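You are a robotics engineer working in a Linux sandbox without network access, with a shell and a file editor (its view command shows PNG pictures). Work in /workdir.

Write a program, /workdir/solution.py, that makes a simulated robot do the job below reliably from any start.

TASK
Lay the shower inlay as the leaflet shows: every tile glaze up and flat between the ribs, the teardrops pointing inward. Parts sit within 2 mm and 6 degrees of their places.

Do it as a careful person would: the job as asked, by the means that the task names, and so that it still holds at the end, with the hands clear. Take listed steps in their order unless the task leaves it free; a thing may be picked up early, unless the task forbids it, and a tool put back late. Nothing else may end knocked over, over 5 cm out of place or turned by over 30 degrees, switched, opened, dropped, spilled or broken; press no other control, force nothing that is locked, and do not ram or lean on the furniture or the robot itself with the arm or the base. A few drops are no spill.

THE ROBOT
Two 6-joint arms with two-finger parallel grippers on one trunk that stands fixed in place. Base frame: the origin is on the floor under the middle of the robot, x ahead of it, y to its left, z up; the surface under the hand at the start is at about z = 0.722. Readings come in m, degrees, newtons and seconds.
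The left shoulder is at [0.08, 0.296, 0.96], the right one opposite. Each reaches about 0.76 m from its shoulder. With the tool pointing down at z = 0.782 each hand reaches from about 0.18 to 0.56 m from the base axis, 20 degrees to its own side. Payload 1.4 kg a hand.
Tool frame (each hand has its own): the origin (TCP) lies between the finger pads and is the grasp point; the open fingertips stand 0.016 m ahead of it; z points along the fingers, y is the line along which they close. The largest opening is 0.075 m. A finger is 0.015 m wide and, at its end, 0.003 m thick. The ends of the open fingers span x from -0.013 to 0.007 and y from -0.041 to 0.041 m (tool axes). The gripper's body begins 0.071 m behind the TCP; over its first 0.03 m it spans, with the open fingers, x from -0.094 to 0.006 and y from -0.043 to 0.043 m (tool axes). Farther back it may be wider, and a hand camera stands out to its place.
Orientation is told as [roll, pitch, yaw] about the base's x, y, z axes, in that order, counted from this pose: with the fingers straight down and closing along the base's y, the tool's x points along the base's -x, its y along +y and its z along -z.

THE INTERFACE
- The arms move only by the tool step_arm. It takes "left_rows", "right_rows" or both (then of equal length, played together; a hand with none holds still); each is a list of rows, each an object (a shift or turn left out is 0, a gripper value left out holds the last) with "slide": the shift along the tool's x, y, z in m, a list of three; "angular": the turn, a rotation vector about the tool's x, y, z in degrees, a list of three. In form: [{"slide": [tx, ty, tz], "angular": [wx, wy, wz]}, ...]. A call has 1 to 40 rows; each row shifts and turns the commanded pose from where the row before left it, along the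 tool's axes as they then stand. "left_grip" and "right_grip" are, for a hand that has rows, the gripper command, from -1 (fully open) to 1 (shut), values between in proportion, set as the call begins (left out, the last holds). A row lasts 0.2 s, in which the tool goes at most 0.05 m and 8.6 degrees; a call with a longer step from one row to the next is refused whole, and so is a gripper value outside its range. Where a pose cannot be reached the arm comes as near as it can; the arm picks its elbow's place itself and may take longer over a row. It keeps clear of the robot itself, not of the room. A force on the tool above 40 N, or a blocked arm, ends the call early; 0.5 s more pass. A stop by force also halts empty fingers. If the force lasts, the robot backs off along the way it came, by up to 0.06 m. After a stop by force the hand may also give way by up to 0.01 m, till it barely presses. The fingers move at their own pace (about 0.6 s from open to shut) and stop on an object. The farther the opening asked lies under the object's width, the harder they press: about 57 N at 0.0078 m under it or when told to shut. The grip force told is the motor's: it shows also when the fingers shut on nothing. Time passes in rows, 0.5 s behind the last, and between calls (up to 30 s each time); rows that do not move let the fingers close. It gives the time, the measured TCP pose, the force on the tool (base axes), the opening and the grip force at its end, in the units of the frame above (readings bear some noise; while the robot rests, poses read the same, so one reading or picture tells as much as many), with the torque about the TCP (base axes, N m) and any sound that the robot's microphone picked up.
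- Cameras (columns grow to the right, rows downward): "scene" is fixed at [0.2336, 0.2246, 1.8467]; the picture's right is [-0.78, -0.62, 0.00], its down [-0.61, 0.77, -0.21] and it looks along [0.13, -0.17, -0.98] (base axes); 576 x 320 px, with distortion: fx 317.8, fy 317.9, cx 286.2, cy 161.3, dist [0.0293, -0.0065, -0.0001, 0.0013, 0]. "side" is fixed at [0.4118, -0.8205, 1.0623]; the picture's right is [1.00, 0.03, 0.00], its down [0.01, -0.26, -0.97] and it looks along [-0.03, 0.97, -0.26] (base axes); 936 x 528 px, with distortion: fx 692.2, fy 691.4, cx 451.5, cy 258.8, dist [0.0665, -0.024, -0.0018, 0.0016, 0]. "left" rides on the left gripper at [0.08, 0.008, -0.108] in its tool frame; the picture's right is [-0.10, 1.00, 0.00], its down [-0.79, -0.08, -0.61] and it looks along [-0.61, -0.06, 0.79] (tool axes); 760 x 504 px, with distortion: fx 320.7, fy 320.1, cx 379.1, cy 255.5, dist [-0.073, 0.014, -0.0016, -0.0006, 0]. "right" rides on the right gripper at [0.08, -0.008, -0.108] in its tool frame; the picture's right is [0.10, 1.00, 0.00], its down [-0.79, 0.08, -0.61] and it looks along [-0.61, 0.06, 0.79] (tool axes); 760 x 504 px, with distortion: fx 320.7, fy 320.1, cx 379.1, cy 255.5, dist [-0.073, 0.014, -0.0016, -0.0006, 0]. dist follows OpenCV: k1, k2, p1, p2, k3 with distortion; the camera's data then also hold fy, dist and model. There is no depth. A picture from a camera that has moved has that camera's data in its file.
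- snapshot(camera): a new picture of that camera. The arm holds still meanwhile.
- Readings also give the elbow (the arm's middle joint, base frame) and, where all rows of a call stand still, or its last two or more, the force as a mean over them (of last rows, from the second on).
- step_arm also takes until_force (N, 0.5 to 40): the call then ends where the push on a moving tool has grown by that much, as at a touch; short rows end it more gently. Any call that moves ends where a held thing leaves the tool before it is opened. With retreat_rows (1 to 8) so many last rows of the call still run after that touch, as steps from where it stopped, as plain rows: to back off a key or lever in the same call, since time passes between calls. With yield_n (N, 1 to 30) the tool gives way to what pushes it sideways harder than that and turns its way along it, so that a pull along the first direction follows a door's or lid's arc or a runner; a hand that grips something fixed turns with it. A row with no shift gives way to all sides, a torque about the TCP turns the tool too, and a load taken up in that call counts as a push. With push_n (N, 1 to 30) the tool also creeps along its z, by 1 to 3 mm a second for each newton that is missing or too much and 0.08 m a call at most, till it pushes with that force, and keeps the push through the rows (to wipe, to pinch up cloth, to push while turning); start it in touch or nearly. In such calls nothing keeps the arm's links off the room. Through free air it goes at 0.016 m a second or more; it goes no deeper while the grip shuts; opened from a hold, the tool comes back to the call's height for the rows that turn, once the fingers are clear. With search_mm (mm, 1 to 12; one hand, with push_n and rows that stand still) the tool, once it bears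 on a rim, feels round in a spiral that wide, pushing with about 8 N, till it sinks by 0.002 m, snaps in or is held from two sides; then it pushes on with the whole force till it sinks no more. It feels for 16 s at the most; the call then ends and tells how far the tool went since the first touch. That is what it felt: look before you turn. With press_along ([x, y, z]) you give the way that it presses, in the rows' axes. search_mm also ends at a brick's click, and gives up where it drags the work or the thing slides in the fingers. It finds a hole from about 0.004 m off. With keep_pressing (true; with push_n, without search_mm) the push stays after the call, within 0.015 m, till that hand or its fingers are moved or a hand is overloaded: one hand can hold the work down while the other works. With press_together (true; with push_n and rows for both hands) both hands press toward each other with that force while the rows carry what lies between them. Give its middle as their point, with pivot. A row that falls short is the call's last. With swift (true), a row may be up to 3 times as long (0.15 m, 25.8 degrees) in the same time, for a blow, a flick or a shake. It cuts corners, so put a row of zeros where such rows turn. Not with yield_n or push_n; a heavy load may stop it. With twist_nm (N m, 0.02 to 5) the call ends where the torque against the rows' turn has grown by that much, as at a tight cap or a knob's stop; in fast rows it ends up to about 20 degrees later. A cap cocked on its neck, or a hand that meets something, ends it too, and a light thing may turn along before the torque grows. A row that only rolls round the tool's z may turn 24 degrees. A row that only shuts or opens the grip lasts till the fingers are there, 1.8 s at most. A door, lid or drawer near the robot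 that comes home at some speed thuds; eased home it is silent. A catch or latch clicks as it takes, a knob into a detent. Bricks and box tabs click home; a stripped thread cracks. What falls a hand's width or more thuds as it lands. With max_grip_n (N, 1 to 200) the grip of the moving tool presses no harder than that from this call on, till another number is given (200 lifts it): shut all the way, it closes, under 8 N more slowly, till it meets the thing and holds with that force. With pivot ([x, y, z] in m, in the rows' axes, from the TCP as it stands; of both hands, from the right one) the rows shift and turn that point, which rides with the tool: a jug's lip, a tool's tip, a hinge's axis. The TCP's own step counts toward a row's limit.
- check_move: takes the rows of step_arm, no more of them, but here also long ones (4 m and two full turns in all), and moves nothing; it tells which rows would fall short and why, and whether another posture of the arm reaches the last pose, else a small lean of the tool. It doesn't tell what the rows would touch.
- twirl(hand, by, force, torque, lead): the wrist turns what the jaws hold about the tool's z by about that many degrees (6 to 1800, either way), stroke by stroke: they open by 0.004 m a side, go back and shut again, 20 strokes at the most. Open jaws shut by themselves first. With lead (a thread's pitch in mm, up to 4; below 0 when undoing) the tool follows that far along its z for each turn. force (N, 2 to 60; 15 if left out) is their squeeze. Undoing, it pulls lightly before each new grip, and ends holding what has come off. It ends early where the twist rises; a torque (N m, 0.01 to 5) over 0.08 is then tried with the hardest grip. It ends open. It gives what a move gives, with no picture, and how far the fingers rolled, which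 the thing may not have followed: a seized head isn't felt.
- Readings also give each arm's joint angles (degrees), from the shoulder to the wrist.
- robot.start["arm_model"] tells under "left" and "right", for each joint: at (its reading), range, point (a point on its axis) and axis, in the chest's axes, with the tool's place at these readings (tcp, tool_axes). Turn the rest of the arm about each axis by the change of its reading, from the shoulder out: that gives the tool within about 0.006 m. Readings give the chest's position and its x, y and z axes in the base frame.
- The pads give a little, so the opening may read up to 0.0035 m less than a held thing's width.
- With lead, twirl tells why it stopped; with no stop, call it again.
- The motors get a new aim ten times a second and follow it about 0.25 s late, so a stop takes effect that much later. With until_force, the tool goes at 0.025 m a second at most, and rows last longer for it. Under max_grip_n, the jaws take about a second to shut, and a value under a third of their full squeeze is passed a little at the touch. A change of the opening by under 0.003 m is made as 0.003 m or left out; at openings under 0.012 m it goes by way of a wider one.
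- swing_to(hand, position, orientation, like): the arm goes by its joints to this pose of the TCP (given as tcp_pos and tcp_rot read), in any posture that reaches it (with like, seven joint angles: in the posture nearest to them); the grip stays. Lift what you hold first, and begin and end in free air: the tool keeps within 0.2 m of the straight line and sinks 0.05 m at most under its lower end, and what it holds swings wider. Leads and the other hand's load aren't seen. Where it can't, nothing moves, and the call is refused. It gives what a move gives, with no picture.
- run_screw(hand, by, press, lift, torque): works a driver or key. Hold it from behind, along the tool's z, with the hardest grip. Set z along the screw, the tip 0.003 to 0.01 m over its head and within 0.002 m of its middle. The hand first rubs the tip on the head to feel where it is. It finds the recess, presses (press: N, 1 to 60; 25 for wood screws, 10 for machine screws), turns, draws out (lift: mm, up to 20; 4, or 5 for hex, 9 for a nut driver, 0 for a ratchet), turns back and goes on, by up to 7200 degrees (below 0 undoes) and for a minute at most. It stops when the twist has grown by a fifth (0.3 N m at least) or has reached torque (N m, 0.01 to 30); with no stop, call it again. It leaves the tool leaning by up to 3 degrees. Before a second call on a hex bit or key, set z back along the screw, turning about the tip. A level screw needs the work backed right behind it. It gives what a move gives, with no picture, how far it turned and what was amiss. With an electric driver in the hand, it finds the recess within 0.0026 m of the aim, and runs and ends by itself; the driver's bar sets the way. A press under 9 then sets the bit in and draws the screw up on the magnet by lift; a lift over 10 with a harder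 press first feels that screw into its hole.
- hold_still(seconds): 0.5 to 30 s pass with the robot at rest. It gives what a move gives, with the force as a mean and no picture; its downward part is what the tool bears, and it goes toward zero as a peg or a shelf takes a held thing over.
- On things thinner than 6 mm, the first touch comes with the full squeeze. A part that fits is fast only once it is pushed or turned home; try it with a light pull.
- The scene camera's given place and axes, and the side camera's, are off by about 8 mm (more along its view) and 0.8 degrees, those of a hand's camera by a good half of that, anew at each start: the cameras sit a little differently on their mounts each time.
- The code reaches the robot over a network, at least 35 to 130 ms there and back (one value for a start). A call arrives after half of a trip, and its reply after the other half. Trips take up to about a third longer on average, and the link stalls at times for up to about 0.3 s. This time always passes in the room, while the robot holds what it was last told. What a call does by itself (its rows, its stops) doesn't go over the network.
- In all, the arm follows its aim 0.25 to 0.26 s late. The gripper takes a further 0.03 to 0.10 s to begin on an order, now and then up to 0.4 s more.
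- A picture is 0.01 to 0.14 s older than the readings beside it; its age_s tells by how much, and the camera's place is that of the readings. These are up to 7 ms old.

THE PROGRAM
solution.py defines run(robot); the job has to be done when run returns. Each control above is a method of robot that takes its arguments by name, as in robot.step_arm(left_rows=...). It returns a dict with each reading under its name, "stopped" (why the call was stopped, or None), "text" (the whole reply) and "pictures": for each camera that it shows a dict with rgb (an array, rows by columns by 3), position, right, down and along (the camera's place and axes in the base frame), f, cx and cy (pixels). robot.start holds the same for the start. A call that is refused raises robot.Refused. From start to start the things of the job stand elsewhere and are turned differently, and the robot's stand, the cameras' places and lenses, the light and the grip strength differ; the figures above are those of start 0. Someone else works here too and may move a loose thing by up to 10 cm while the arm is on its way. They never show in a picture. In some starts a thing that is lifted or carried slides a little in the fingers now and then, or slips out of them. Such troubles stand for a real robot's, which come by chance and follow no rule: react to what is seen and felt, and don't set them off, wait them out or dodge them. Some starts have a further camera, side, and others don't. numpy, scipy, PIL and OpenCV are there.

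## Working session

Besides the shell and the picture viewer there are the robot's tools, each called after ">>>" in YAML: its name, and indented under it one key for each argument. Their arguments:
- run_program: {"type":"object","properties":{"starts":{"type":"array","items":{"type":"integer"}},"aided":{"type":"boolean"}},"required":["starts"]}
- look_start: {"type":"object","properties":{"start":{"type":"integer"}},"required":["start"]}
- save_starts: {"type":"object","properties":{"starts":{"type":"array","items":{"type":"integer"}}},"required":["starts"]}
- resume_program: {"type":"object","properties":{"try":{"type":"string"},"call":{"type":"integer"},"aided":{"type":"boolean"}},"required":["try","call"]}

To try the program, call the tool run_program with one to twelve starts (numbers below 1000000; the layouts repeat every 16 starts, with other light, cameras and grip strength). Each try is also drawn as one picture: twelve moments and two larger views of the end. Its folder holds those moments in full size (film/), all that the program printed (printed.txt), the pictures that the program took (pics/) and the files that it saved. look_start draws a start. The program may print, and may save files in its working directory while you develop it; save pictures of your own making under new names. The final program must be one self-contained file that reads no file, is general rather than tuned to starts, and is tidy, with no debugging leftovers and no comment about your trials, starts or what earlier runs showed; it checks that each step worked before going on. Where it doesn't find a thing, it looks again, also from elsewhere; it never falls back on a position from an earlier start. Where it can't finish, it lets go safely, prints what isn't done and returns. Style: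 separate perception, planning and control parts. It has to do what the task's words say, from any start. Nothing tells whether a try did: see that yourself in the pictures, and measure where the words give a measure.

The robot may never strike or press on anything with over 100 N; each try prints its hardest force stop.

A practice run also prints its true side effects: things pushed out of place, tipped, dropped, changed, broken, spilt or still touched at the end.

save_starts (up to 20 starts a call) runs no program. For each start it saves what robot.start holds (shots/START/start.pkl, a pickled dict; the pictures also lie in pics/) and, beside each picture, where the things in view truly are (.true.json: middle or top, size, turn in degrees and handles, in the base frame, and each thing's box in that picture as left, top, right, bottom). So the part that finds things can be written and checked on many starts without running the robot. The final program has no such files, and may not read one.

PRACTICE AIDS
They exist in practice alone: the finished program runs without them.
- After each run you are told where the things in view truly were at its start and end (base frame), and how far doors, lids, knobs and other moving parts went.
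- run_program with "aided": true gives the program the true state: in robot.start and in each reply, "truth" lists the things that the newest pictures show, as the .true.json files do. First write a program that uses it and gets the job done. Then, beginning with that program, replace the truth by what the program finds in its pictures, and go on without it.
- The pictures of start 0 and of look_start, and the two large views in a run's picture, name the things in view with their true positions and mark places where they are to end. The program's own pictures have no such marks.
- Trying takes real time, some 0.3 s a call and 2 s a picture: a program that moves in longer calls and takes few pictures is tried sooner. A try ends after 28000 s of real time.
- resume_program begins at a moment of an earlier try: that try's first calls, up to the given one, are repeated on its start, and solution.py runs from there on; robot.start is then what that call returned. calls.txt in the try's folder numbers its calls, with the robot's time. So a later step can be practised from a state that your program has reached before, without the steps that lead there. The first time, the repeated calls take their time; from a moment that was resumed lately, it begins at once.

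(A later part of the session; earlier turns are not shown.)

```bash
cd /workdir; cat src/45_world.py; cat tmp/fp/fp3.txt | tail -30; cat tmp/fp/fp11.txt | tail -30
```

```text
# ======================================================================================
# Perception: what is known of the table
# ======================================================================================

class Slot:
    """A place in the tray, and the kind of tile that the leaflet puts there."""

    def __init__(self, kind, u, v, turn=0.0):
        self.kind, self.local = kind, flat(u, v, 0, turn)
        self.filled, self.nudges = False, 0

    def __str__(self):
        return "{} tile at ({:.0f}, {:.0f}) mm in the tray".format(self.kind, *self.local[:2, 3] / MM)


def leaflet_steps():
    signs = list(itertools.product((1, -1), repeat=2))
    return [
        [Slot("green", s * CHANNEL, 0, 90 * DEG) for s in (1, -1)],
        [Slot("red", 0, s * PITCH / 2) for s in (1, -1)],
        [Slot("white", 0, s * 1.5 * PITCH) for s in (1, -1)]
        + [Slot("white", s * PITCH, t * PITCH / 2) for s, t in signs],
        [Slot("blue", s * PITCH, t * 1.5 * PITCH, np.arctan2(-t, -s)) for s, t in signs],
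        [Slot("black", s * PITCH / 2, t * PITCH, 45 * DEG) for s, t in signs]
        + [Slot("yellow", s * PITCH / 2, 0, 45 * DEG) for s in (1, -1)],
    ]


def share_in_view(view, tile):
    points = side_points(tile.shape, 8)[1::2].reshape(-1, 2)
    points = np.r_[points, points * 0.5]
    return face_tints(view, tile, points)[1].mean()


def sight_range(view, points):
    """The camera's distance from points, counted longer for a slanting sight."""
    sight = view.camera()[:3, 3] - points
    return norm(sight) ** 2 / np.maximum(sight[..., 2], 0.01)


def on_the_table(where):
    return flat(*where[:2, 3], TABLE, angles_of(where)[0])


def agree(bodies):
    """Whether a fair part of these bodies' edges was found in the picture."""
    found = sum(body.score * body.seen for body in bodies)
    return found > max(12, 0.4 * sum(body.seen for body in bodies))


class World:
    """The tray, its slots and the loose tiles, kept up to date from the hands' pictures."""

    LAID = spread(0.2, 0.5, 0.45, 0.15)
    LOOSE = spread(0.15, 2, 3, 0.15)
    ASTRAY = spread(1, 2, 2, 0.6)
    HELD = np.array([0.2 * DEG, 0.4 * DEG, 0.3 * DEG, 2 * MM, 0.3 * MM, 0.4 * MM])
    SLID = HELD * [2, 5, 1, 1.5, 1, 3]
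    CELLS = np.array(list(itertools.product(np.arange(0.2, 0.8, 0.04), np.arange(-0.6, 0.61, 0.04), [TABLE])))

    def __init__(self):
        self.tray, self.loose, self.mirages = None, [], []
        self.dropped = set()
        self.steps = leaflet_steps()
        self.slots = [slot for step in self.steps for slot in step]
        self.doubt = np.zeros(len(self.CELLS))

    def empty(self):
        return [slot for slot in self.slots if not slot.filled]

    def missing(self):
        """The kinds of which fewer tiles are known than slots are left."""
        return set(Counter(slot.kind for slot in self.empty()) - Counter(tile.kind for tile in self.loose))

    def stray(self):
        """The topmost of the loose tiles that lie on the tray or on something else, or None."""
        return max((tile for tile in self.loose if not tile.on_table()), key=Tile.top, default=None)

    def slot_under(self, tile):
        """The empty slot that a tile has only just missed, or None."""
        for slot in self.empty():
            offset = invert(self.place_of(slot)) @ tile.pose
            turn = wrap(angles_of(offset)[0], 2 * np.pi / (1 if tile.kind == "blue" else SYMMETRY[tile.shape]))
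            if slot.kind == tile.kind and norm(offset[:2, 3]) < 7 * MM and abs(turn) < 14 * DEG:
                return slot
        return None

    def suspect(self, point, radius, weight=1.0):
        """Note that a tile may lie near this point."""
        self.doubt += weight * np.exp(-0.5 * (norm((self.CELLS - point)[:, :2]) / radius) ** 2)

    def least_known(self):
        """The point round which a missing tile most likely lies; asking again gives another."""
        nearness = np.exp(-0.5 * (norm(self.CELLS[:, None] - self.CELLS) / 0.07) ** 2)
        best = (nearness @ self.doubt).argmax()
        self.doubt *= 1 - 0.5 * nearness[best]
        return self.CELLS[best]

    def place_of(self, slot):
        return self.tray.pose @ slot.local

    def laid(self):
        return [Tile(slot.kind, self.place_of(slot), self.LAID) for slot in self.slots if slot.filled]

    def bodies(self):
        return [self.tray] + self.laid() + self.loose

    def find_tray(self, hand):
        """Fix the hand's pose by the tray; its first sighting sets the frame for both hands."""
        view = hand.view()
        start, covariance = view.hand, view.covariance

        def attempt(guess, reaches):
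            tray = self.tray or Body(TRAY_MODEL, flat(*guess[:2, 3], FLOOR, angles_of(guess)[0]))
            turn = angles_of(invert(guess) @ tray.pose)[0]
            guess = guess @ flat(0, 0, 0, turn - wrap(turn, np.pi))
            view.hand, view.covariance = tray.pose @ invert(guess) @ start, covariance
            fit(view, [tray], reaches=reaches)
            return tray.score * (tray.seen > 150), start @ invert(view.hand) @ tray.pose

        def best(guesses, reaches):
            return max((attempt(guess, reaches) for guess in guesses), key=lambda result: result[0])

        _, seen = best(guess_trays(view), (12, 10, 8, 6, 4, 2.5))
        lattice = itertools.product((-PITCH, 0, PITCH), repeat=2)
        score, seen = best([seen @ shift(u, v) for u, v in lattice], (3, 2))
        if score < 0.62:
            return False
        if self.tray is None:
            self.tray = Body(TRAY_MODEL, flat(*seen[:2, 3], FLOOR, angles_of(seen)[0]))
            self.suspect(seen[:3, 3], 0.3)
        attempt(seen, (3, 2))
        hand.calibration.learn(view)
        return True

    def look(self, hand, search=False):
        """Take a picture, and fit the hand, its load and the loose tiles to it."""
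        view = hand.view()
        twins = self._locate(view, hand, (7, 5, 3, 2))
        if not view.sure or view.surprise > 40:
            hand.wait()
            view = hand.view()
            twins = self._locate(view, hand, (7, 5, 3, 2))
        if not view.sure:
            twins = self._locate(view, hand, (16, 12, 9, 6, 4, 2.5))
        if view.sure:
            hand.calibration.learn(view)
        if hand.load:
            self._follow_load(view, hand)
        for tile, twin in twins.items():
            tile.score = twin.score * view.sure * (twin.seen >= 8)
            if tile.score > 0.7 and sight_range(view, tile.middle()) < max(tile.range, 0.3):
                tile.pose = on_the_table(twin.pose) if tile.on_table() else twin.pose
                tile.range = sight_range(view, tile.middle())
        if search:
            self._take_in(view, twins, find_tiles(view, self.tray))
        return view

    def _locate(self, view, hand, reaches):
        """Fit the hand to the known things; gives the loose tiles in view with their fitted twins."""
        view.hand, view.covariance = forecast, covariance = hand.where(), hand.calibration.uncertainty()
        marks = [Body(TRAY_MODEL, self.tray.pose)]
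        marks += [tile for tile in self.laid() if share_in_view(view, tile) > 0]
        twins = {tile: tile.twin(spread=self.LOOSE if tile.on_table() else self.ASTRAY)
                 for tile in self.loose if share_in_view(view, tile) > 0.2}
        view.bodies = bodies = marks + list(twins.values())
        if hand.load:
            hand.load.pose = view.hand @ hand.grip
        fit(view, bodies + [hand.load] * bool(hand.load), reaches=reaches)
        view.sure = agree(bodies)
        view.on_tray = view.sure and agree(marks)
        if not view.sure:
            view.hand, view.covariance = forecast, covariance
        change = twist_between(forecast, view.hand)
        view.surprise = change @ np.linalg.solve(covariance, change)
        return twins

    def _follow_load(self, view, hand):
        """Measure how a tile sits in the fingers: at the first look, and again if it has slid."""
        best, bonus = hand.load, 0.12 if hand.grip_seen else -1
        best.pose = view.hand @ hand.grip
        trials = [(0, self.HELD)] + [(slide * MM, self.SLID) for slide in (0, 4, -4, 9, -9)]
        for slide, deviation in trials:
            if best.score + bonus > 0.87:
                break
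            twin = best.twin(view.hand @ shift(slide) @ hand.grip, deviation)
            twin.in_hand = True
            fit(view, [twin], self.bodies(), reaches=(4, 3, 2, 2), hold_camera=True)
            if twin.seen >= 8 and twin.score > best.score + bonus:
                best, bonus = twin, 0.12 * (deviation is self.HELD)
        hand.load.pose, hand.load.score = best.pose, best.score
        hand.grip, hand.grip_seen = invert(view.hand) @ best.pose, True

    def _take_in(self, view, known, found):
        """Drop the tiles that have left their places, and add or renew those that were found."""
        shows = [view.is_free(view.pixels_of(self.CELLS + [x, y, 0])) for x, y in circle(0.03, 4)]
        quality = np.clip((0.62 - sight_range(view, self.CELLS)) / 0.25, 0, 1)
        self.doubt *= 1 - 0.85 * np.all(shows, axis=0) * quality
        for tile in known:
            if tile.score < 0.45 and share_in_view(view, tile) > 0.7 and sight_range(view, tile.middle()) < 0.5:
                self.lose(tile)
        for new in found:
            new.pose = on_the_table(new.pose)
            new.range = sight_range(view, new.middle()) / max(share_in_view(view, new), 0.1)
            rivals = [tile for tile in self.loose
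                      if gap_between(tile.footprint(), new.footprint()) < -3 * MM]
            if (all(new.range < 1.2 * tile.range for tile in rivals)
                    and all(norm(new.middle() - point) > 8 * MM for point in self.mirages)):
                self.loose = [tile for tile in self.loose if tile not in rivals] + [new]

    def lose(self, tile):
        self.loose = [other for other in self.loose if other is not tile]
        self.suspect(tile.middle(), 0.07, 2)
        if not tile.on_table():
            self.dropped.add(tile.kind)

    def nearest(self, tile, within):
        """The loose tile of the same kind that now lies where this one was, or None."""
        alike = [(norm(other.middle() - tile.middle()), k) for k, other in enumerate(self.loose)
                 if other.kind == tile.kind]
        return self.loose[min(alike)[1]] if alike and min(alike)[0] < within else None

    def obstacles(self, but=None):
        """Outlines and top heights of what stands on the table."""
        parts = [(TRAY_OUTLINE, RIDGE)] + [(outline, RIM) for outline in BARS + TRIANGLES]
        return ([(carry_outline(self.tray.pose, outline), FLOOR + height) for outline, height in parts]
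                + [(tile.footprint(), tile.top()) for tile in self.loose + self.laid() if tile is not but])


0 white ----- 0.4s | [  97.5 -212.9  -12.4] [25.  0.  0.] sc0.85 g0.70 None sh0.4
66 red FOUND 0.1s | [-0.9 28.   2.7] [45. -2.  1.] sc0.96 g1.97 red sh1.0
69 green ----- 1.3s | F[ 353.7 -106.8  -12.7] [100.  -1.   5.] sc0.63 g0.80 None sh0.8
75 red FOUND 0.1s | [  0.5 -28.7   4. ] [ 9. -0. -0.] sc0.79 g0.61 red sh1.0
96 white FOUND 0.3s | [-0.3 84.9  1.4] [ 0. -1. -2.] sc1.00 g1.06 white sh1.0
102 black ----- 0.1s | [-52.1 493.2 -12.2] [141.   0.   1.] sc0.68 g0.95 black sh0.4
111 white FOUND 0.4s | [-56.8  27.6   1.2] [-0.  0. -2.] sc1.00 g1.10 white sh1.0
117 green ----- 1.4s | [-158.2   14.5  -12.2] [91. -1.  3.] sc0.71 g1.79 None sh1.0
162 green ----- 1.4s | [-156.5 -166.6  -12.2] [90.  0.  2.] sc0.86 g1.20 None sh0.9
180 green ----- 1.4s | [-164.3 -310.1  -11.8] [90. -0.  6.] sc0.76 g1.67 None sh0.9
183 green ----- 1.3s | [-158.4 -326.7  -12.1] [89.  0.  3.] sc0.76 g1.03 None sh0.5
189 blue FOUND 0.4s | [ 56.4 -85.4   0.9] [135.   1.   3.] sc0.96 g0.72 blue sh1.0
198 blue ----- 0.1s | [54.2 88.8  5.5] [41.  1.  6.] sc0.63 g0.93 blue sh1.0
210 green ----- 1.3s | [-32.7 664.4 -12.2] [-1.  1.  2.] sc0.86 g0.71 None sh0.5
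225 black FOUND 0.3s | [-27.1  57.2   1.4] [133.  -4.   3.] sc0.93 g0.56 black sh1.0
234 green ----- 1.3s | [-31.4 664.4 -12.2] [-1.  1.  2.] sc0.86 g0.70 None sh0.5
240 yellow FOUND 0.1s | [27.4 -0.8  1.9] [45. -7.  0.] sc1.00 g1.16 yellow sh1.0
261 green ----- 1.4s | [  66.1 -661.4  -12.3] [ 0.  0. -1.] sc0.71 g0.52 None sh0.4
282 green ----- 1.6s | [-163.2 -148.   -12. ] [90. -0.  5.] sc0.92 g1.59 None sh0.9
288 green ----- 1.6s | [-163.3 -146.8  -12. ] [90. -0.  5.] sc0.92 g1.62 None sh0.9
7 black FOUND 0.1s | [ 90.6 195.7  -2.4] [85. -0. -0.] sc0.25 g2.21 None sh1.0
25 green ----- 1.1s | [ 59.  461.8 -13. ] [91. -1.  0.] sc0.71 g1.30 green sh1.0
31 green ----- 1.4s | [-151.3  345.8  -12.2] [91. -0.  1.] sc0.63 g1.38 None sh1.0
97 green FOUND 1.5s | [-158.   -81.5  -12.1] [89.  1.  4.] sc0.92 g0.93 None sh0.8
136 green ----- 1.5s | [-153.3 -359.5   -5.9] [88.  2.  3.] sc0.75 g1.43 None sh0.9
136 black ----- 0.2s | [ -63.  -341.9  -12.3] [107.   1.  -0.] sc0.73 g0.93 black sh0.5
145 green ----- 1.4s | [-165.   251.8   -4. ] [91. -2.  8.] sc0.90 g0.79 None sh0.8
169 green ----- 1.5s | [-170.3 -228.5  -10.9] [92. -4.  9.] sc0.63 g1.35 None sh0.9
172 green ----- 1.4s | [-158.  -293.5   -3.6] [85.  5. -0.] sc0.82 g1.24 None sh0.5
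172 black ----- 0.2s | [-34.5 -41.7   6.8] [78. 21. 24.] sc0.71 g0.43 None sh0.3
196 blue FOUND 0.1s | [-58.8  85.3   2.7] [-44.  -3.  -4.] sc0.99 g1.26 blue sh1.0
220 green ----- 1.5s | [-171.6 -199.   -11. ] [90. -0.  9.] sc0.75 g1.27 None sh0.9
247 green ----- 1.5s | [-169.8 -316.9  -11. ] [91. -2. 10.] sc0.92 g1.73 None sh0.9
250 green ----- 1.5s | [-164.9 -327.7  -11.4] [90. -0.  8.] sc0.92 g1.67 None sh0.8
256 green ----- 1.5s | [-168.3  -84.7  -11.6] [90. -0.  7.] sc0.75 g1.31 None sh0.9
259 green ----- 1.5s | [-169.8  122.1  -12.4] [90. -0. -0.] sc1.00 g0.95 None sh0.4
265 green ----- 1.6s | [-168.5  -31.2  -11.5] [90. -1.  8.] sc0.75 g1.48 None sh1.0
313 yellow FOUND 0.1s | [25.2 -0.7  9.8] [135.  -1.   1.] sc0.81 g1.42 yellow sh1.0
Traceback (most recent call last):
  File "/workdir/tmp/fp/a8.py", line 6, in <module>
    e=L[n]
      ~^^^
IndexError: list index out of range
```

```bash
cd /workdir; cat src/90_job.py
```

```text
# ======================================================================================
# The job
# ======================================================================================

class Job:
    """Works through the leaflet, one checked action at a time."""

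    ACTIONS = 90

    def __init__(self, robot):
        self.hands = [Hand(robot, side) for side in ("left", "right")]
        self.world = World()
        self.planner = Planner(self.world, self.hands)
        self.worker = Worker(self.world, self.hands)
        self.actions = 0

    def prepare(self):
        """Measure each camera's seat on its hand, and each arm's errors against the tray."""
        for hand in self.hands:
            self.worker.park(hand)
            views = []
            for opening in (WIDEST, 28 * MM):
                hand.set_opening(opening)
                views.append(hand.view())
            hand.mount, _ = find_mount(views)
            hand.set_opening(0, max_grip_n=10)
        for hand in self.hands:
            self.find_tray(hand)
            for yaw, lean in ((-100, 0), (0, 15)):
                centre = self.world.tray.pose[:3, 3]
                self.worker.travel(hand, viewpoint(hand, centre, 0.2, hand.sign * yaw * DEG, lean * DEG))
                self.world.look(hand, search=True)

    def find_tray(self, hand):
        known = [] if self.world.tray is None else [self.world.tray.pose[:2, 3]] * 2
        points = known + [(0.44, 0.05), (0.44, 0.2), (0.44, -0.12), (0.55, 0.05), (0.33, 0.05)]
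        for point, yaw in zip(points, itertools.cycle((-60, -20, -85))):
            self.worker.travel(hand, viewpoint(hand, np.r_[point, FLOOR], 0.3, hand.sign * yaw * DEG))
            if self.world.find_tray(hand):
                return
        raise Trouble("the tray was not found")

    def search(self, looks):
        """Look round, each time from elsewhere, till every tile is accounted for."""
        for _ in range(looks):
            if not self.world.missing():
                return
            hand, where = self.planner.lookout()
            self.worker.travel(hand, where)
            self.world.look(hand, search=True)

    def carry(self, plan):
        """Take a tile and set it down; if it will not go where it should, put it aside."""
        hand = plan.hand
        self.worker.take(plan)
        for attempt in range(5):
            try:
                self.worker.set_down(plan)
                return plan
            except Trouble:
                if attempt == 4 or not hand.load or not hand.holds(hand.load):
                    raise
            if attempt >= 2:
                plan = min((self.planner.aside(hand), plan), key=lambda plan: not np.isfinite(plan.cost))

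    def act(self, plan):
        if isinstance(plan, Drag):
            tile = self.worker.drag(plan)
            tile.pose = plan.end.pose
            self.world.lose(tile)
        else:
            plan = self.carry(plan)
        if plan.slot:
            plan.slot.nudges = (plan.slot.nudges + 1) * isinstance(plan, Drag)
            self.check(plan.hand, plan.slot)
        else:
            self.world.suspect(plan.end.middle(), 0.05, 2)
            self.world.look(plan.hand, search=True)

    def check(self, hand, slot):
        """See whether a tile sits in its slot, from a second side too unless that is plain."""
        world, place = self.world, self.world.place_of(slot)
        slot.filled = False
        poses, found, edges = seatings(slot.kind, place, world.bodies()), 0, 1e-9
        for turn in (None, 100, -100):
            if turn:
                yaw = angles_of(hand.where())[0] + turn * DEG
                self.worker.travel(hand, viewpoint(hand, place[:3, 3], 0.19, yaw))
            view = world.look(hand)
            scores, seen = score_poses(view, slot.kind, poses, world.bodies()) * view.on_tray
            found, edges = found + scores * seen, edges + seen
            scores = found / edges
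            if scores[0] > max(0.6, scores[1:].max() + (0.08 if turn is None else 0)):
                break
        best = np.argmax(scores + 0.05 * (np.arange(len(scores)) == 0))
        tile = Tile(slot.kind, poses[best])
        turn = drop_heading(view, tile) if slot.kind == "blue" else None
        if scores[best] < 0.4:
            world.dropped.add(slot.kind)
            world.suspect(place[:3, 3], 0.05, 5)
        elif best or turn:
            world.loose.append(tile.twin(tile.pose @ flat(0, 0, 0, turn or 0.0)))
        else:
            slot.filled = True

    def complete(self, step):
        failures = 0
        while failures < 8 and self.actions < self.ACTIONS and not all(slot.filled for slot in step):
            self.actions += 1
            self.planner.whim = 0.7 * failures
            try:
                self.search(6)
                plan = self.planner.choose([slot for slot in step if not slot.filled])
                if not np.isfinite(plan.cost):
                    raise Trouble("no tile can be had")
                self.act(plan)
                failures = 0
            except Trouble:
                failures += 1
                for hand in self.hands:
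                    self.worker.let_go(hand)

    def work(self):
        self.prepare()
        self.search(24)
        for step in self.world.steps:
            self.complete(step)
        for hand in self.hands:
            self.worker.park(hand)
```

```bash
cd /workdir; cat src/30_vision.py src/40_detect.py
```

```text
# ======================================================================================
# Perception: pictures and edge fits
# ======================================================================================

OPPONENT = np.array([[0.2, 0.2, 0.2], [0.7, -0.7, 0.0], [0.3, 0.3, -0.6]], np.float32)
TONES = np.array(list(COLOURS.values())) @ OPPONENT.T
GLAZES = [MATERIALS.index(kind) for kind in SHAPES]


def camera_pose(picture):
    u, _, vt = np.linalg.svd(np.c_[picture["right"], picture["down"], picture["along"]])
    return pose(u @ vt, picture["position"])


def pick_pixels(image, pixels):
    pixels = pixels.astype(np.float32)
    return cv2.remap(image, pixels, None, cv2.INTER_CUBIC, borderMode=cv2.BORDER_REPLICATE)


def tints(rgb):
    """Logarithms of red over green, of blue over green and of green."""
    red, green, blue = np.moveaxis(np.log(np.maximum(rgb, 0, dtype=np.float32) + 8), -1, 0)
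    return np.stack([red - green, blue - green, green], -1)


def wood_tint(rgb):
    samples, tint = tints(rgb), tints(np.array(COLOURS["wood"]))
    for width in (0.15, 0.12, 0.1, 0.08):
        near = samples[norm(samples[:, :2] - tint[:2]) < width]
        tint = np.median(near, axis=0) if len(near) > 200 else tint
    return tint


def finger_outlines(opening):
    return [(FINGER + [0, opening / 2, 0]) * [1, side, 1] for side in (-1, 1)]


class View:
    """A hand camera's picture, with the hand's pose and how uncertain that pose is."""

    def __init__(self, picture, hand, covariance, mount, opening):
        self.rgb = np.asarray(picture["rgb"])
        self.tones = cv2.GaussianBlur(self.rgb.astype(np.float32) @ OPPONENT.T, (0, 0), 0.6)
        self.focal = np.array([picture["f"], picture.get("fy", picture["f"])])
        self.centre = np.array([picture["cx"], picture["cy"]])
        self.distortion = list(picture.get("dist", [0] * 4))[:4]
        self.hand, self.covariance = hand, covariance
        self.mount, self.opening = mount, opening
        self.free = self._beside_gripper()
        self.wood = wood_tint(self.rgb[::6, ::6][self.free[::6, ::6]])
        self.sure = self.on_tray = False
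        self.surprise, self.bodies = 0.0, []

    def camera(self):
        return self.hand @ self.mount

    def project(self, points):
        """Pixels of points given in the camera's frame."""
        k1, k2, p1, p2 = self.distortion
        depth = np.maximum(points[..., 2], 1e-3)
        x, y = np.clip(points[..., 0] / depth, -2, 2), np.clip(points[..., 1] / depth, -2, 2)
        r = x * x + y * y
        gain = 1 + r * (k1 + r * k2) + 2 * (p1 * y + p2 * x)
        return np.stack([x * gain + p2 * r, y * gain + p1 * r], -1) * self.focal + self.centre

    def pixels_of(self, points):
        return self.project(apply(invert(self.camera()), points))

    def is_free(self, pixels):
        last = np.array(self.free.shape[::-1]) - 1
        index = np.clip(np.round(pixels).astype(int), 0, last)
        return self.free[index[..., 1], index[..., 0]]

    def tints_at(self, points):
        """The tints, less the wood's, at a list of points, and which of these points show."""
        pixels = self.pixels_of(points)
        return tints(pick_pixels(self.rgb, pixels[:, None])[:, 0]) - self.wood, self.is_free(pixels)

    def _beside_gripper(self):
        covered = np.zeros(self.rgb.shape[:2], np.uint8)
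        covered[[0, -1]] = covered[:, [0, -1]] = 1
        half = max(self.opening / 2 + 25 * MM, 50 * MM)
        body = np.array([[-4 * MM, -half, 70 * MM], [-4 * MM, half, 70 * MM],
                         [60 * MM, half, 110 * MM], [60 * MM, -half, 110 * MM]])
        for outline in finger_outlines(self.opening) + [body]:
            if outline is not body:
                outline = np.r_[outline, outline[[-1, 0]] + [50 * MM, 0, 35 * MM]]
            pixels = self.project(apply(invert(self.mount), outline))
            cv2.fillPoly(covered, [np.round(pixels).astype(np.int32)], 1)
        return cv2.dilate(covered, cv2.getStructuringElement(cv2.MORPH_ELLIPSE, (7, 7))) == 0


def first_hits(solids, directions):
    """For rays (x, y, 1) from the camera: the index of the nearest solid, or -1, and its depth."""
    order = np.argsort(directions[:, 0])
    rays = np.c_[directions[order], np.ones(len(order))]
    across = rays[:, 0].copy()
    depth, hit = np.full(len(rays), np.inf), np.full(len(rays), -1)
    for number, (solid, frame) in enumerate(solids):
        corners = apply(frame, solid.corners)
        if corners[:, 2].max() < 0.01:
            continue
        outline = corners[:, :2] / np.maximum(corners[:, 2:], 1e-3)
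        low, high = outline.min(0), outline.max(0)
        first, last = np.searchsorted(across, (low[0], high[0]))
        down = rays[first:last, 1]
        near = first + np.flatnonzero((down >= low[1]) & (down <= high[1]))
        if not len(near):
            continue
        normals = solid.planes[:, :3] @ frame[:3, :3].T
        slope = normals @ rays[near].T + 1e-12
        reach = (normals @ frame[:3, 3] - solid.planes[:, 3])[:, None] / slope
        enter = np.where(slope < 0, reach, 0).max(0)
        closer = (enter < np.where(slope > 0, reach, np.inf).min(0)) & (enter < depth[near])
        depth[near[closer]], hit[near[closer]] = enter[closer], number
    hit[order], depth[order] = hit.copy(), depth.copy()
    return hit, depth


def solids_of(bodies, camera):
    frames = [invert(camera) @ body.pose for body in bodies]
    return [(solid, frame) for body, frame in zip(bodies, frames) for solid in body.model.solids]


def materials_of(solids, hit):
    return np.array([solid.material for solid, _ in solids] + [MATERIALS.index("wood")])[hit]


class Edges:
    """The points at which the fitted bodies should show an edge in a view."""

    STEP = 3.0
    PROBES = np.array([-1.6, -0.3, 0.5, 2.0])

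    def __init__(self, view, fitted, others):
        bodies = list(fitted) + list(others)
        solids = solids_of(bodies, view.camera())
        first = np.cumsum([0] + [len(body.model.solids) for body in bodies])
        rows = np.concatenate([self._outline(view, body.model, solids[first[k]][1], k, first[k])
                               for k, body in enumerate(fitted)])
        probes = rows[:, 6:8] + self.PROBES[:, None, None] * rows[:, 8:10] / view.focal[0]
        hit = first_hits(solids, probes.reshape(-1, 2))[0].reshape(4, -1)
        material = materials_of(solids, hit)
        rimmed = np.isin(material[1], GLAZES) & (hit[2] == hit[1] - 1)
        clean = ((hit[1] == rows[:, 11]) & (material[0] == material[1])
                 & (material[1] != material[2]) & ((material[2] == material[3]) | rimmed))
        rows = rows[clean]
        self.points, self.tangents, self.outward = rows[:, :3], rows[:, 3:6], rows[:, 8:10]
        self.owner, _, self.edge = rows[:, 10:].astype(int).T
        self.inside, self.outside = material[1::2, clean]

    def _outline(self, view, model, frame, owner, first):
        sight = invert(frame)[:3, 3] - model.points
        rim = np.flatnonzero((sight * model.left).sum(1) * (sight * model.right).sum(1) < 0)
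        points = apply(frame, model.points[rim])
        tangents = model.tangents[rim] @ frame[:3, :3].T
        pixels = view.project(points)
        scale = norm(view.project(points + tangents * MM) - pixels) / MM + 1e-9
        stride = np.clip(np.round(self.STEP / scale / model.SPACING), 1, 99)
        keep = ((points[:, 2] > 0.02) & view.is_free(pixels) & (model.rank[rim] % stride == 0)
                & (model.to_corner[rim] * scale > 1.8))
        rim, points, tangents = rim[keep], points[keep], tangents[keep]
        normal = np.cross(points, tangents)
        bulge = (model.left[rim] + model.right[rim]) @ frame[:3, :3].T
        outward = unit(normal[:, :2]) * np.sign((normal * bulge).sum(1))[:, None]
        return np.c_[points, tangents, points[:, :2] / points[:, 2:], outward,
                     np.full(len(rim), owner), first + model.solid[rim], model.edge[rim]]

    def place(self, frames, vectors, shifted=True):
        """Carry each point or direction by the frame of the body that it belongs to."""
        own = np.array(frames)[self.owner]
        return np.einsum("nij,nj->ni", own[:, :3, :3], vectors) + own[:, :3, 3] * shifted


def search_edges(view, pixels, normals, contrast, reach):
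    """How far along each normal a step of the given colour contrast lies, and how clear it is."""
    steps = np.arange(-reach - 1.5, reach + 1.51, 0.5)
    line = pixels[:, None] + steps[:, None] * normals[:, None]
    along = (normals @ [[0, 1], [-1, 0]])[:, None]
    profile = sum(pick_pixels(view.tones, line + k * along) for k in (-1, 0, 1)) / 3
    level = np.einsum("ntc,nc->nt", profile, unit(contrast))
    fall = level[:, :-4] - level[:, 4:]
    before, here, after = fall[:, :-2], fall[:, 1:-1], fall[:, 2:]
    steps = steps[3:-3]
    merit = here * (here >= before) * (here >= after) * np.exp(-0.5 * (steps / reach) ** 2)
    best = np.arange(len(pixels)), merit.argmax(1)
    bend = np.minimum(before[best] - 2 * here[best] + after[best], -1e-6)
    offset = steps[best[1]] + np.clip(0.25 * (before[best] - after[best]) / bend, -0.5, 0.5)
    clarity = np.clip((here[best] / np.maximum(norm(contrast), 30) - 0.08) / 0.22, 0, 1)
    return offset, clarity * (merit.max(1) > 0)


def match_edges(view, edges, pixels, normals, reach):
    """Search for a model's edges. A glaze may shine, and what lies beside it may be in shadow."""
    inside, outside = TONES[edges.inside], TONES[edges.outside]
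    glazed, on_wood = np.isin(edges.inside, GLAZES), edges.outside == MATERIALS.index("wood")
    within, beyond = pick_pixels(view.tones, pixels + np.multiply.outer((-reach - 1.5, reach + 1.5), normals))
    inside[glazed] = within[glazed]
    outside[glazed & on_wood] *= np.clip(beyond[:, :1] / outside[:, :1], 0.2, 1.4)[glazed & on_wood]
    offset, clarity = search_edges(view, pixels, normals, inside - outside, reach)
    near = np.flatnonzero(glazed & ~on_wood)
    if len(near):
        shadow, depth = search_edges(view, pixels[near], normals[near], (inside - outside / 4)[near], reach)
        better = (depth > clarity[near] + 0.3) | (depth > 0.7) & (np.abs(shadow) < np.abs(offset[near]) - 0.5)
        offset[near[better]], clarity[near[better]] = shadow[better], depth[better]
    return pixels + offset[:, None] * normals, clarity


def pixel_gradient(view, points, normals):
    base = view.project(points)
    return np.stack([((view.project(points + 1e-6 * axis) - base) * normals).sum(1) * 1e6
                     for axis in np.eye(3)], 1)


def fit(view, bodies, others=(), reaches=(6, 4, 2.5, 2), hold_camera=False):
    """Move the hand and the bodies, each within its spread, till their edges meet the picture's.

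    The unknowns are the hand's twist and, for each body, its twist and an offset in pixels
    that takes up the blur. Sets each body's score: the share of its edges that was found, in
    which a short edge counts as much as a long one.
    """
    count = 6 + 7 * len(bodies)
    prior = np.zeros((count, count))
    prior[:6, :6] = np.eye(6) * 1e14 if hold_camera else np.linalg.inv(view.covariance)
    for k, body in enumerate(bodies):
        deviation = np.r_[np.full(6, 1e-7) if body.spread is None else body.spread, 0.2]
        block = slice(6 + 7 * k, 13 + 7 * k)
        axes = np.eye(7)
        axes[:3, :3] = axes[3:6, 3:6] = (view.hand if body.in_hand else body.pose)[:3, :3]
        prior[block, block] = axes @ np.diag(deviation ** -2.0) @ axes.T
        body.score, body.seen = 0.0, 0
    hand_before, poses_before = view.hand, [body.pose for body in bodies]
    free = np.array([not body.in_hand for body in bodies])
    state, edges = np.zeros(count), None
    for turn, reach in enumerate(reaches):
        if turn % 2 == 0:
            edges = Edges(view, bodies, others)
        if len(edges.owner) < 4:
            return
        frames = [invert(view.camera()) @ body.pose for body in bodies]
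        if turn % 2 == 0:
            local = edges.place(invert(frames), edges.points)
            tangents = edges.tangents
        points = edges.place(frames, local)
        pixels = view.project(points)
        normals = unit(view.project(points + 1e-5 * tangents) - pixels) @ [[0, 1], [-1, 0]]
        normals *= np.sign((normals * edges.outward).sum(1))[:, None]
        found, clarity = match_edges(view, edges, pixels, normals, reach)
        for step in range(4):
            camera = view.camera()
            world = edges.place([body.pose for body in bodies], local)
            points = apply(invert(camera), world)
            miss = ((found - view.project(points)) * normals).sum(1) - state[12::7][edges.owner]
            weight = clarity / (1 + (miss / max(0.5, 0.5 * reach * 0.6 ** step)) ** 2)
            slope = pixel_gradient(view, points, normals) @ camera[:3, :3].T
            origins = np.array([body.pose[:3, 3] for body in bodies])[edges.owner]
            by_hand = -np.c_[np.cross(world - view.hand[:3, 3], slope), slope]
            by_body = np.c_[np.cross(world - origins, slope), slope, np.ones(len(miss))]
            jacobian = np.c_[by_hand * free[edges.owner, None], by_body]
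            normal, pull = prior.copy(), -prior @ state
            for k in np.unique(edges.owner):
                own = edges.owner == k
                index = np.r_[:6, 6 + 7 * k:13 + 7 * k]
                weighted = jacobian[own].T * weight[own]
                normal[np.ix_(index, index)] += weighted @ jacobian[own]
                pull[index] += weighted @ miss[own]
            state += np.linalg.solve(normal, pull)
            view.hand = displace(hand_before, state[:6])
            for k, body in enumerate(bodies):
                body.pose = displace(poses_before[k], state[6 + 7 * k:])
                if body.in_hand:
                    body.pose = view.hand @ invert(hand_before) @ body.pose
    if not hold_camera:
        view.covariance = np.linalg.inv(normal)[:6, :6]
    for k, body in enumerate(bodies):
        own = edges.owner == k
        share = np.minimum(6 / np.bincount(edges.edge[own])[edges.edge[own]], 1)
        body.seen = own.sum()
        body.score = (clarity * (np.abs(miss) < 1))[own] @ share / max(share.sum(), 1)
    return edges, pixels, miss, clarity


def finger_points(opening):
    """Points along both fingers' outlines, and the outlines' directions there."""
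    points, tangents = [], []
    for side, outline in zip((-1, 1), finger_outlines(opening)):
        for start, end, count in zip(outline, outline[1:], (18, 5, 2, 10, 14)):
            part = np.arange(1, count + 1)[:, None] / (count + 1)
            points.append(start + part * (end - start))
            tangents.append(np.tile(side * (end - start), (count, 1)))
    return np.concatenate(points), unit(np.concatenate(tangents))


def find_mount(views):
    """The camera's pose on the hand, from the fingers' outlines at several openings."""
    def outline(view, frame):
        points, tangents = finger_points(view.opening)
        seen = apply(frame, points)
        pixels = view.project(seen)
        along = view.project(apply(frame, points + 1e-5 * tangents)) - pixels
        return seen, pixels, unit(along) @ [[0, -1], [1, 0]]

    nominal = invert(views[0].mount)
    lateral, depth = np.arange(-14, 14.1, 1) * MM, np.arange(-32, 32.1, 2) * MM
    grid = np.array(list(itertools.product(lateral, lateral, depth)))
    merit = 0
    for view in views:
        seen, _, normals = outline(view, nominal)
        light = cv2.GaussianBlur(np.minimum(view.tones[..., 0], 70), (0, 0), 1.5)
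        pixels = view.project(seen[::2] + grid[:, None]).astype(np.float32)
        for axis, gradient in enumerate(np.gradient(light)[::-1]):
            merit = merit + cv2.remap(gradient, pixels, None, cv2.INTER_LINEAR) @ normals[::2, axis]
    state = np.r_[0, 0, 0, grid[merit.argmax()]]
    prior = np.diag(np.r_[[0.5 * DEG] * 3, [8 * MM] * 3] ** -2.0)
    for reach in (4, 3, 3, 2, 2, 2):
        frame = displace(nominal, state)
        normal, pull, hits = prior.copy(), -prior @ state, []
        for view in views:
            seen, pixels, normals = outline(view, frame)
            darker = np.tile([-40.0, 0, 0], (len(seen), 1))
            miss, clarity = search_edges(view, pixels, normals, darker, reach)
            slope = pixel_gradient(view, seen, normals)
            jacobian = np.c_[np.cross(seen - frame[:3, 3], slope), slope]
            weighted = jacobian.T * 4 * clarity / (1 + (2 * miss / reach) ** 2)
            normal += weighted @ jacobian
            pull += weighted @ miss
            hits.append(clarity * (np.abs(miss) < 0.8))
        state += np.linalg.solve(normal, pull)
    return invert(displace(nominal, state)), np.mean(hits)


# ======================================================================================
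# Perception: finding things
# ======================================================================================

class TopView:
    """A view redrawn as seen from above on a level plane; rows run along x, columns along y."""

    def __init__(self, view, height, step, radius=0.42):
        camera = view.camera()
        above = camera[2, 3] - height
        radius = min(radius, 2.6 * above)
        self.height, self.step, self.corner = height, step, camera[:2, 3] - radius
        line = np.arange(0, 2 * radius, step, dtype=np.float32) - np.float32(radius)
        x, y = np.meshgrid(line, line, indexing="ij")
        sight = np.stack([x, y, np.full_like(x, -above)], -1) @ camera[:3, :3].astype(np.float32)
        pixels = view.project(sight)
        self.valid = view.is_free(pixels) & (sight[..., 2] > 0.02) & (np.hypot(x, y) < radius)
        self.rgb = pick_pixels(cv2.GaussianBlur(view.rgb, (0, 0), 0.8), pixels).astype(np.float32)
        self.tints = tints(self.rgb) - view.wood

    def point(self, cell):
        return self.corner + np.asarray(cell) * self.step

    def cell(self, point):
        return (np.asarray(point)[..., :2] - self.corner) / self.step


def disc(diameter):
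    return cv2.getStructuringElement(cv2.MORPH_ELLIPSE, (diameter, diameter))


def tray_stencil(yaw, scale, step):
    half, fine = int(0.17 / step), 4
    image = np.zeros(((2 * half + 1) * fine,) * 2, np.float32)
    for solid in TRAY_MODEL.solids:
        if solid.edges:
            cells = (solid.corners @ attitude(yaw).T)[:, 1::-1] * scale / step + half + 0.5
            cv2.fillConvexPoly(image, cv2.convexHull((cells * fine).astype(np.int32)), 1.0)
    image = cv2.resize(image, None, fx=1 / fine, fy=1 / fine, interpolation=cv2.INTER_AREA)
    image = cv2.GaussianBlur(image, (0, 0), 1.0)
    return unit((image - image.mean()).ravel()).reshape(image.shape)


def guess_trays(view):
    """Likely poses of the tray, from the thin coloured lines of its ribs and rim."""
    top = TopView(view, FLOOR + RIDGE, MM)
    tones = top.rgb @ OPPONENT.T
    lines = cv2.morphologyEx(norm(tones[..., 1:]), cv2.MORPH_TOPHAT, disc(11))
    lines = np.minimum(lines, 30) * cv2.erode(top.valid.astype(np.uint8), disc(7))
    lines = cv2.resize(lines, None, fx=0.5, fy=0.5, interpolation=cv2.INTER_AREA)
    margin = int(0.17 / (2 * MM))
    lines = np.pad(cv2.GaussianBlur(lines, (0, 0), 1.0), margin)
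    eye, guesses = view.camera()[:3, 3], []
    for yaw, scale in itertools.product(np.arange(-90, 90, 4.5) * DEG, (0.94, 1, 1.06)):
        match = cv2.matchTemplate(lines, tray_stencil(yaw, scale, 2 * MM), cv2.TM_CCORR)
        cell = np.array(np.unravel_index(match.argmax(), match.shape))
        middle = eye + (np.r_[top.point(2 * cell + 0.5), FLOOR] - eye) / scale
        guesses.append((match.max(), flat(*middle, yaw)))
    return [where for _, where in sorted(guesses, key=lambda guess: -guess[0])[:4]]


def peaks(merit, floor, apart):
    best = (merit > floor) & (merit == cv2.dilate(merit, np.ones((apart, apart))))
    cells = np.argwhere(best)
    return cells[np.argsort(-merit[best])][:14]


def guess_tiles(top):
    """Shapes and rough poses of patches that have a tile's size and lie on bare wood."""
    tint = top.tints
    unlike = np.clip((norm(tint[..., :2]) - 0.08) / 0.1, 0, 1)
    unlike = np.maximum(unlike, np.clip((-tint[..., 2] - 0.7) / 0.3, 0, 1)) * top.valid

    def share(image, kernel):
        kernel = kernel.astype(np.float32) / kernel.sum()
        seen = cv2.filter2D(top.valid.astype(np.float32), -1, kernel, borderType=0)
        total = cv2.filter2D(image.astype(np.float32), -1, kernel, borderType=0)
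        return total / np.maximum(seen, 1e-3), seen

    guesses = []
    for shape, bright in (("octagon", 0), ("dot", 1)):
        size = SIZES[shape][0]
        line = np.arange(-int(0.9 * size / top.step) - 3, int(0.9 * size / top.step) + 4) * top.step
        radius = np.hypot(*np.meshgrid(line, line))
        ring = (radius > 0.55 * size + 4 * MM) & (radius < 0.55 * size + 12 * MM)
        inside, seen = share(unlike, radius < 0.5 * size)
        merit = (inside - share(unlike, ring)[0]) * (seen > 0.7)
        guesses += [(shape, top.point(cell), None) for cell in peaks(merit, 0.42, 13)]
    green = ((tint[..., 0] < -0.3) & (tint[..., 1] < 0.1 - 0.25 * tint[..., 0]) & top.valid)
    count, labels, stats, _ = cv2.connectedComponentsWithStats(green.astype(np.uint8))
    for label in np.flatnonzero(stats[:, cv2.CC_STAT_AREA] * top.step ** 2 > 600 * MM ** 2):
        points = top.point(np.argwhere(labels == label))
        axes = np.linalg.svd(points - points.mean(0), full_matrices=False)[2]
        low, high = np.percentile(points @ axes.T, (0.3, 99.7), axis=0)
        length, width = high - low
        if width < 24 * MM and 55 * MM < length < 250 * MM:
            guesses.append(("strip", (low + high) / 2 @ axes, np.arctan2(axes[0, 1], axes[0, 0])))
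    return guesses


def face_tints(view, tile, points):
    """The tints at points of a tile's glaze, and which of these points show."""
    return view.tints_at(apply(tile.pose, np.c_[points, np.full(len(points), tile.height)]))


def circle(radius, count=48):
    angle = np.arange(count) * 2 * np.pi / count
    return radius * np.c_[np.cos(angle), np.sin(angle)]


def glaze_kind(view, tile):
    """Which glaze a tile has, by its tint beside the wood's; glare only makes it paler."""
    points = circle(5 * MM if tile.shape == "dot" else 0.41 * tile.width) * [tile.length / tile.width, 1]
    tint, shows = face_tints(view, tile, points)
    if shows.mean() < (0.15 if tile.shape == "strip" else 0.4):
        return None
    redder, bluer, lighter = np.median(tint[shows], axis=0)
    if tile.shape == "strip":
        return "green" if redder < -0.15 and bluer < 0.18 else None
    if tile.shape == "dot":
        if bluer < -0.1 and lighter > -0.4:
            return "yellow"
        return "black" if -0.35 < redder < 0.05 and 0.08 < bluer < 0.55 and lighter < 0.1 else None
    if redder > 0.05:
        return "red"
    if bluer > 0.5 or drop_heading(view, tile) is not None:
        return "blue"
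    return "white" if lighter > 0 and bluer > 0.1 and shows.mean() > 0.6 else None


def drop_heading(view, tile):
    """The turn from a blue tile's x to its teardrop's tip, or None where that is unclear."""
    points = np.concatenate([circle(radius) for radius in np.arange(4, 23, 2) * MM])
    tint, shows = face_tints(view, tile, points)
    if shows.mean() < 0.6:
        return None
    turns, matches = np.arange(8) * 45 * DEG, []
    for turn in turns:
        x, y = (points[shows] @ attitude(turn)[:2, :2]).T / MM
        drop = (np.hypot(x + 8.5, y) < 12) | ((x > -4) & (np.abs(y) < 0.445 * (21 - x)))
        matches.append(np.corrcoef(drop, -tint[shows, 1])[0, 1])
    second, best = np.sort(matches)[-2:]
    return turns[np.argmax(matches)] if best > max(0.7, second + 0.1) else None


def outline_yaw(view, tile):
    """The turn about the vertical at which the glaze's outline meets the strongest edges."""
    rim = side_points(tile.shape, 7, 0.4 * MM).reshape(-1, 2)
    turns = np.arange(12) / 12 * 2 * np.pi / SYMMETRY[tile.shape]
    merits = []
    for turn in turns:
        frame = tile.pose @ flat(0, 0, tile.height, turn)
        sides = [view.pixels_of(apply(frame, np.c_[rim + side * unit(rim), 0 * rim[:, 0]]))
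                 for side in (-1.2 * MM, 1.2 * MM)]
        inner, outer = pick_pixels(view.tones, np.array(sides))
        merits.append((norm(inner - outer) * view.is_free(sides[1])).sum())
    return turns[np.argmax(merits)]


def lies_on_wood(view, tile):
    """Whether enough of the tile shows, with bare wood on every side that shows."""
    rim, least = side_points(tile.shape, 10), {"dot": 0.8, "octagon": 0.5, "strip": 0.15}[tile.shape]
    if face_tints(view, tile, rim.reshape(-1, 2))[1].mean() < least:
        return False
    bare = []
    for side in rim:
        around = prism(side + 13 * MM * unit(side.mean(0)), 0, tile.height)
        tint, shows = view.tints_at(apply(tile.pose, around))
        like = (norm(tint[:, :2]) < 0.16).reshape(2, -1).any(0)[shows.reshape(2, -1).all(0)]
        bare.append(like.mean() if len(like) > 2 else 1.0)
    return min(bare[1::2]) > 0.3 if tile.shape == "strip" else np.mean(bare) > 0.4


def slide_to_end(view, tile):
    """How far along its length a strip has to slide to meet its ends, or None if neither shows."""
    half, beyond = round(tile.length / 2 / MM), 7
    line = np.arange(-3 * half, 3 * half + 1) * MM
    tint, shows = face_tints(view, tile, np.c_[line, 0 * line])
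    glazed = np.clip((-tint[:, 0] - 0.2) / 0.05, -1, 1) * shows
    window = np.pad(np.ones(2 * half + 1), beyond, constant_values=-1)
    best = np.argmax(np.correlate(glazed, window, "valid"))
    covered = glazed[best:best + len(window)] * window
    ends = covered[:2 * beyond].mean(), covered[-2 * beyond:].mean()
    return line[best + beyond + half] if max(ends) > 0.55 and min(ends) > -0.1 else None


def find_tiles(view, tray):
    """The tiles that lie on the table in this view."""
    top = TopView(view, TABLE + 10 * MM, 2 * MM)
    eye, tiles = view.camera()[:3, 3], []
    for shape, point, yaw in guess_tiles(top):
        height = SIZES[shape][2]
        seen_at = 0.8 * height if yaw is None else height
        point = point + (eye[:2] - point) * (seen_at - 10 * MM) / (eye[2] - TABLE - 10 * MM)
        where = flat(*point, TABLE, yaw or 0.0)
        if (np.abs(invert(tray.pose) @ where)[:2, 3] < OUTER + 4 * MM).all():
            continue
        sample = {"strip": "green", "octagon": "white", "dot": "black"}[shape]
        tile = Tile(sample, where, spread(0.3, 10, 4, 0.3))
        fit(view, [tile], reaches=(5, 3), hold_camera=True)
        slide, turn = (0, outline_yaw(view, tile)) if yaw is None else (slide_to_end(view, tile), 0.0)
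        if slide is None:
            continue
        tile.pose = tile.pose @ flat(slide, 0, 0, turn)
        fit(view, [tile], reaches=(3, 2), hold_camera=True)
        least = 0.72 if shape == "dot" else 0.86
        if tile.score < least or tile.seen < 10 or not lies_on_wood(view, tile):
            continue
        tile.kind = glaze_kind(view, tile)
        turn = drop_heading(view, tile) if tile.kind == "blue" else 0.0
        if tile.kind and turn is not None:
            tile.model, tile.pose = TILE_MODELS[tile.kind], tile.pose @ flat(0, 0, 0, turn)
            tiles.append(tile)
    kept = []
    for tile in sorted(tiles, key=lambda tile: (tile.shape == "dot", -tile.score)):
        if all(gap_between(tile.footprint(), other.footprint()) > -5 * MM for other in kept):
            kept.append(tile)
    return kept
```

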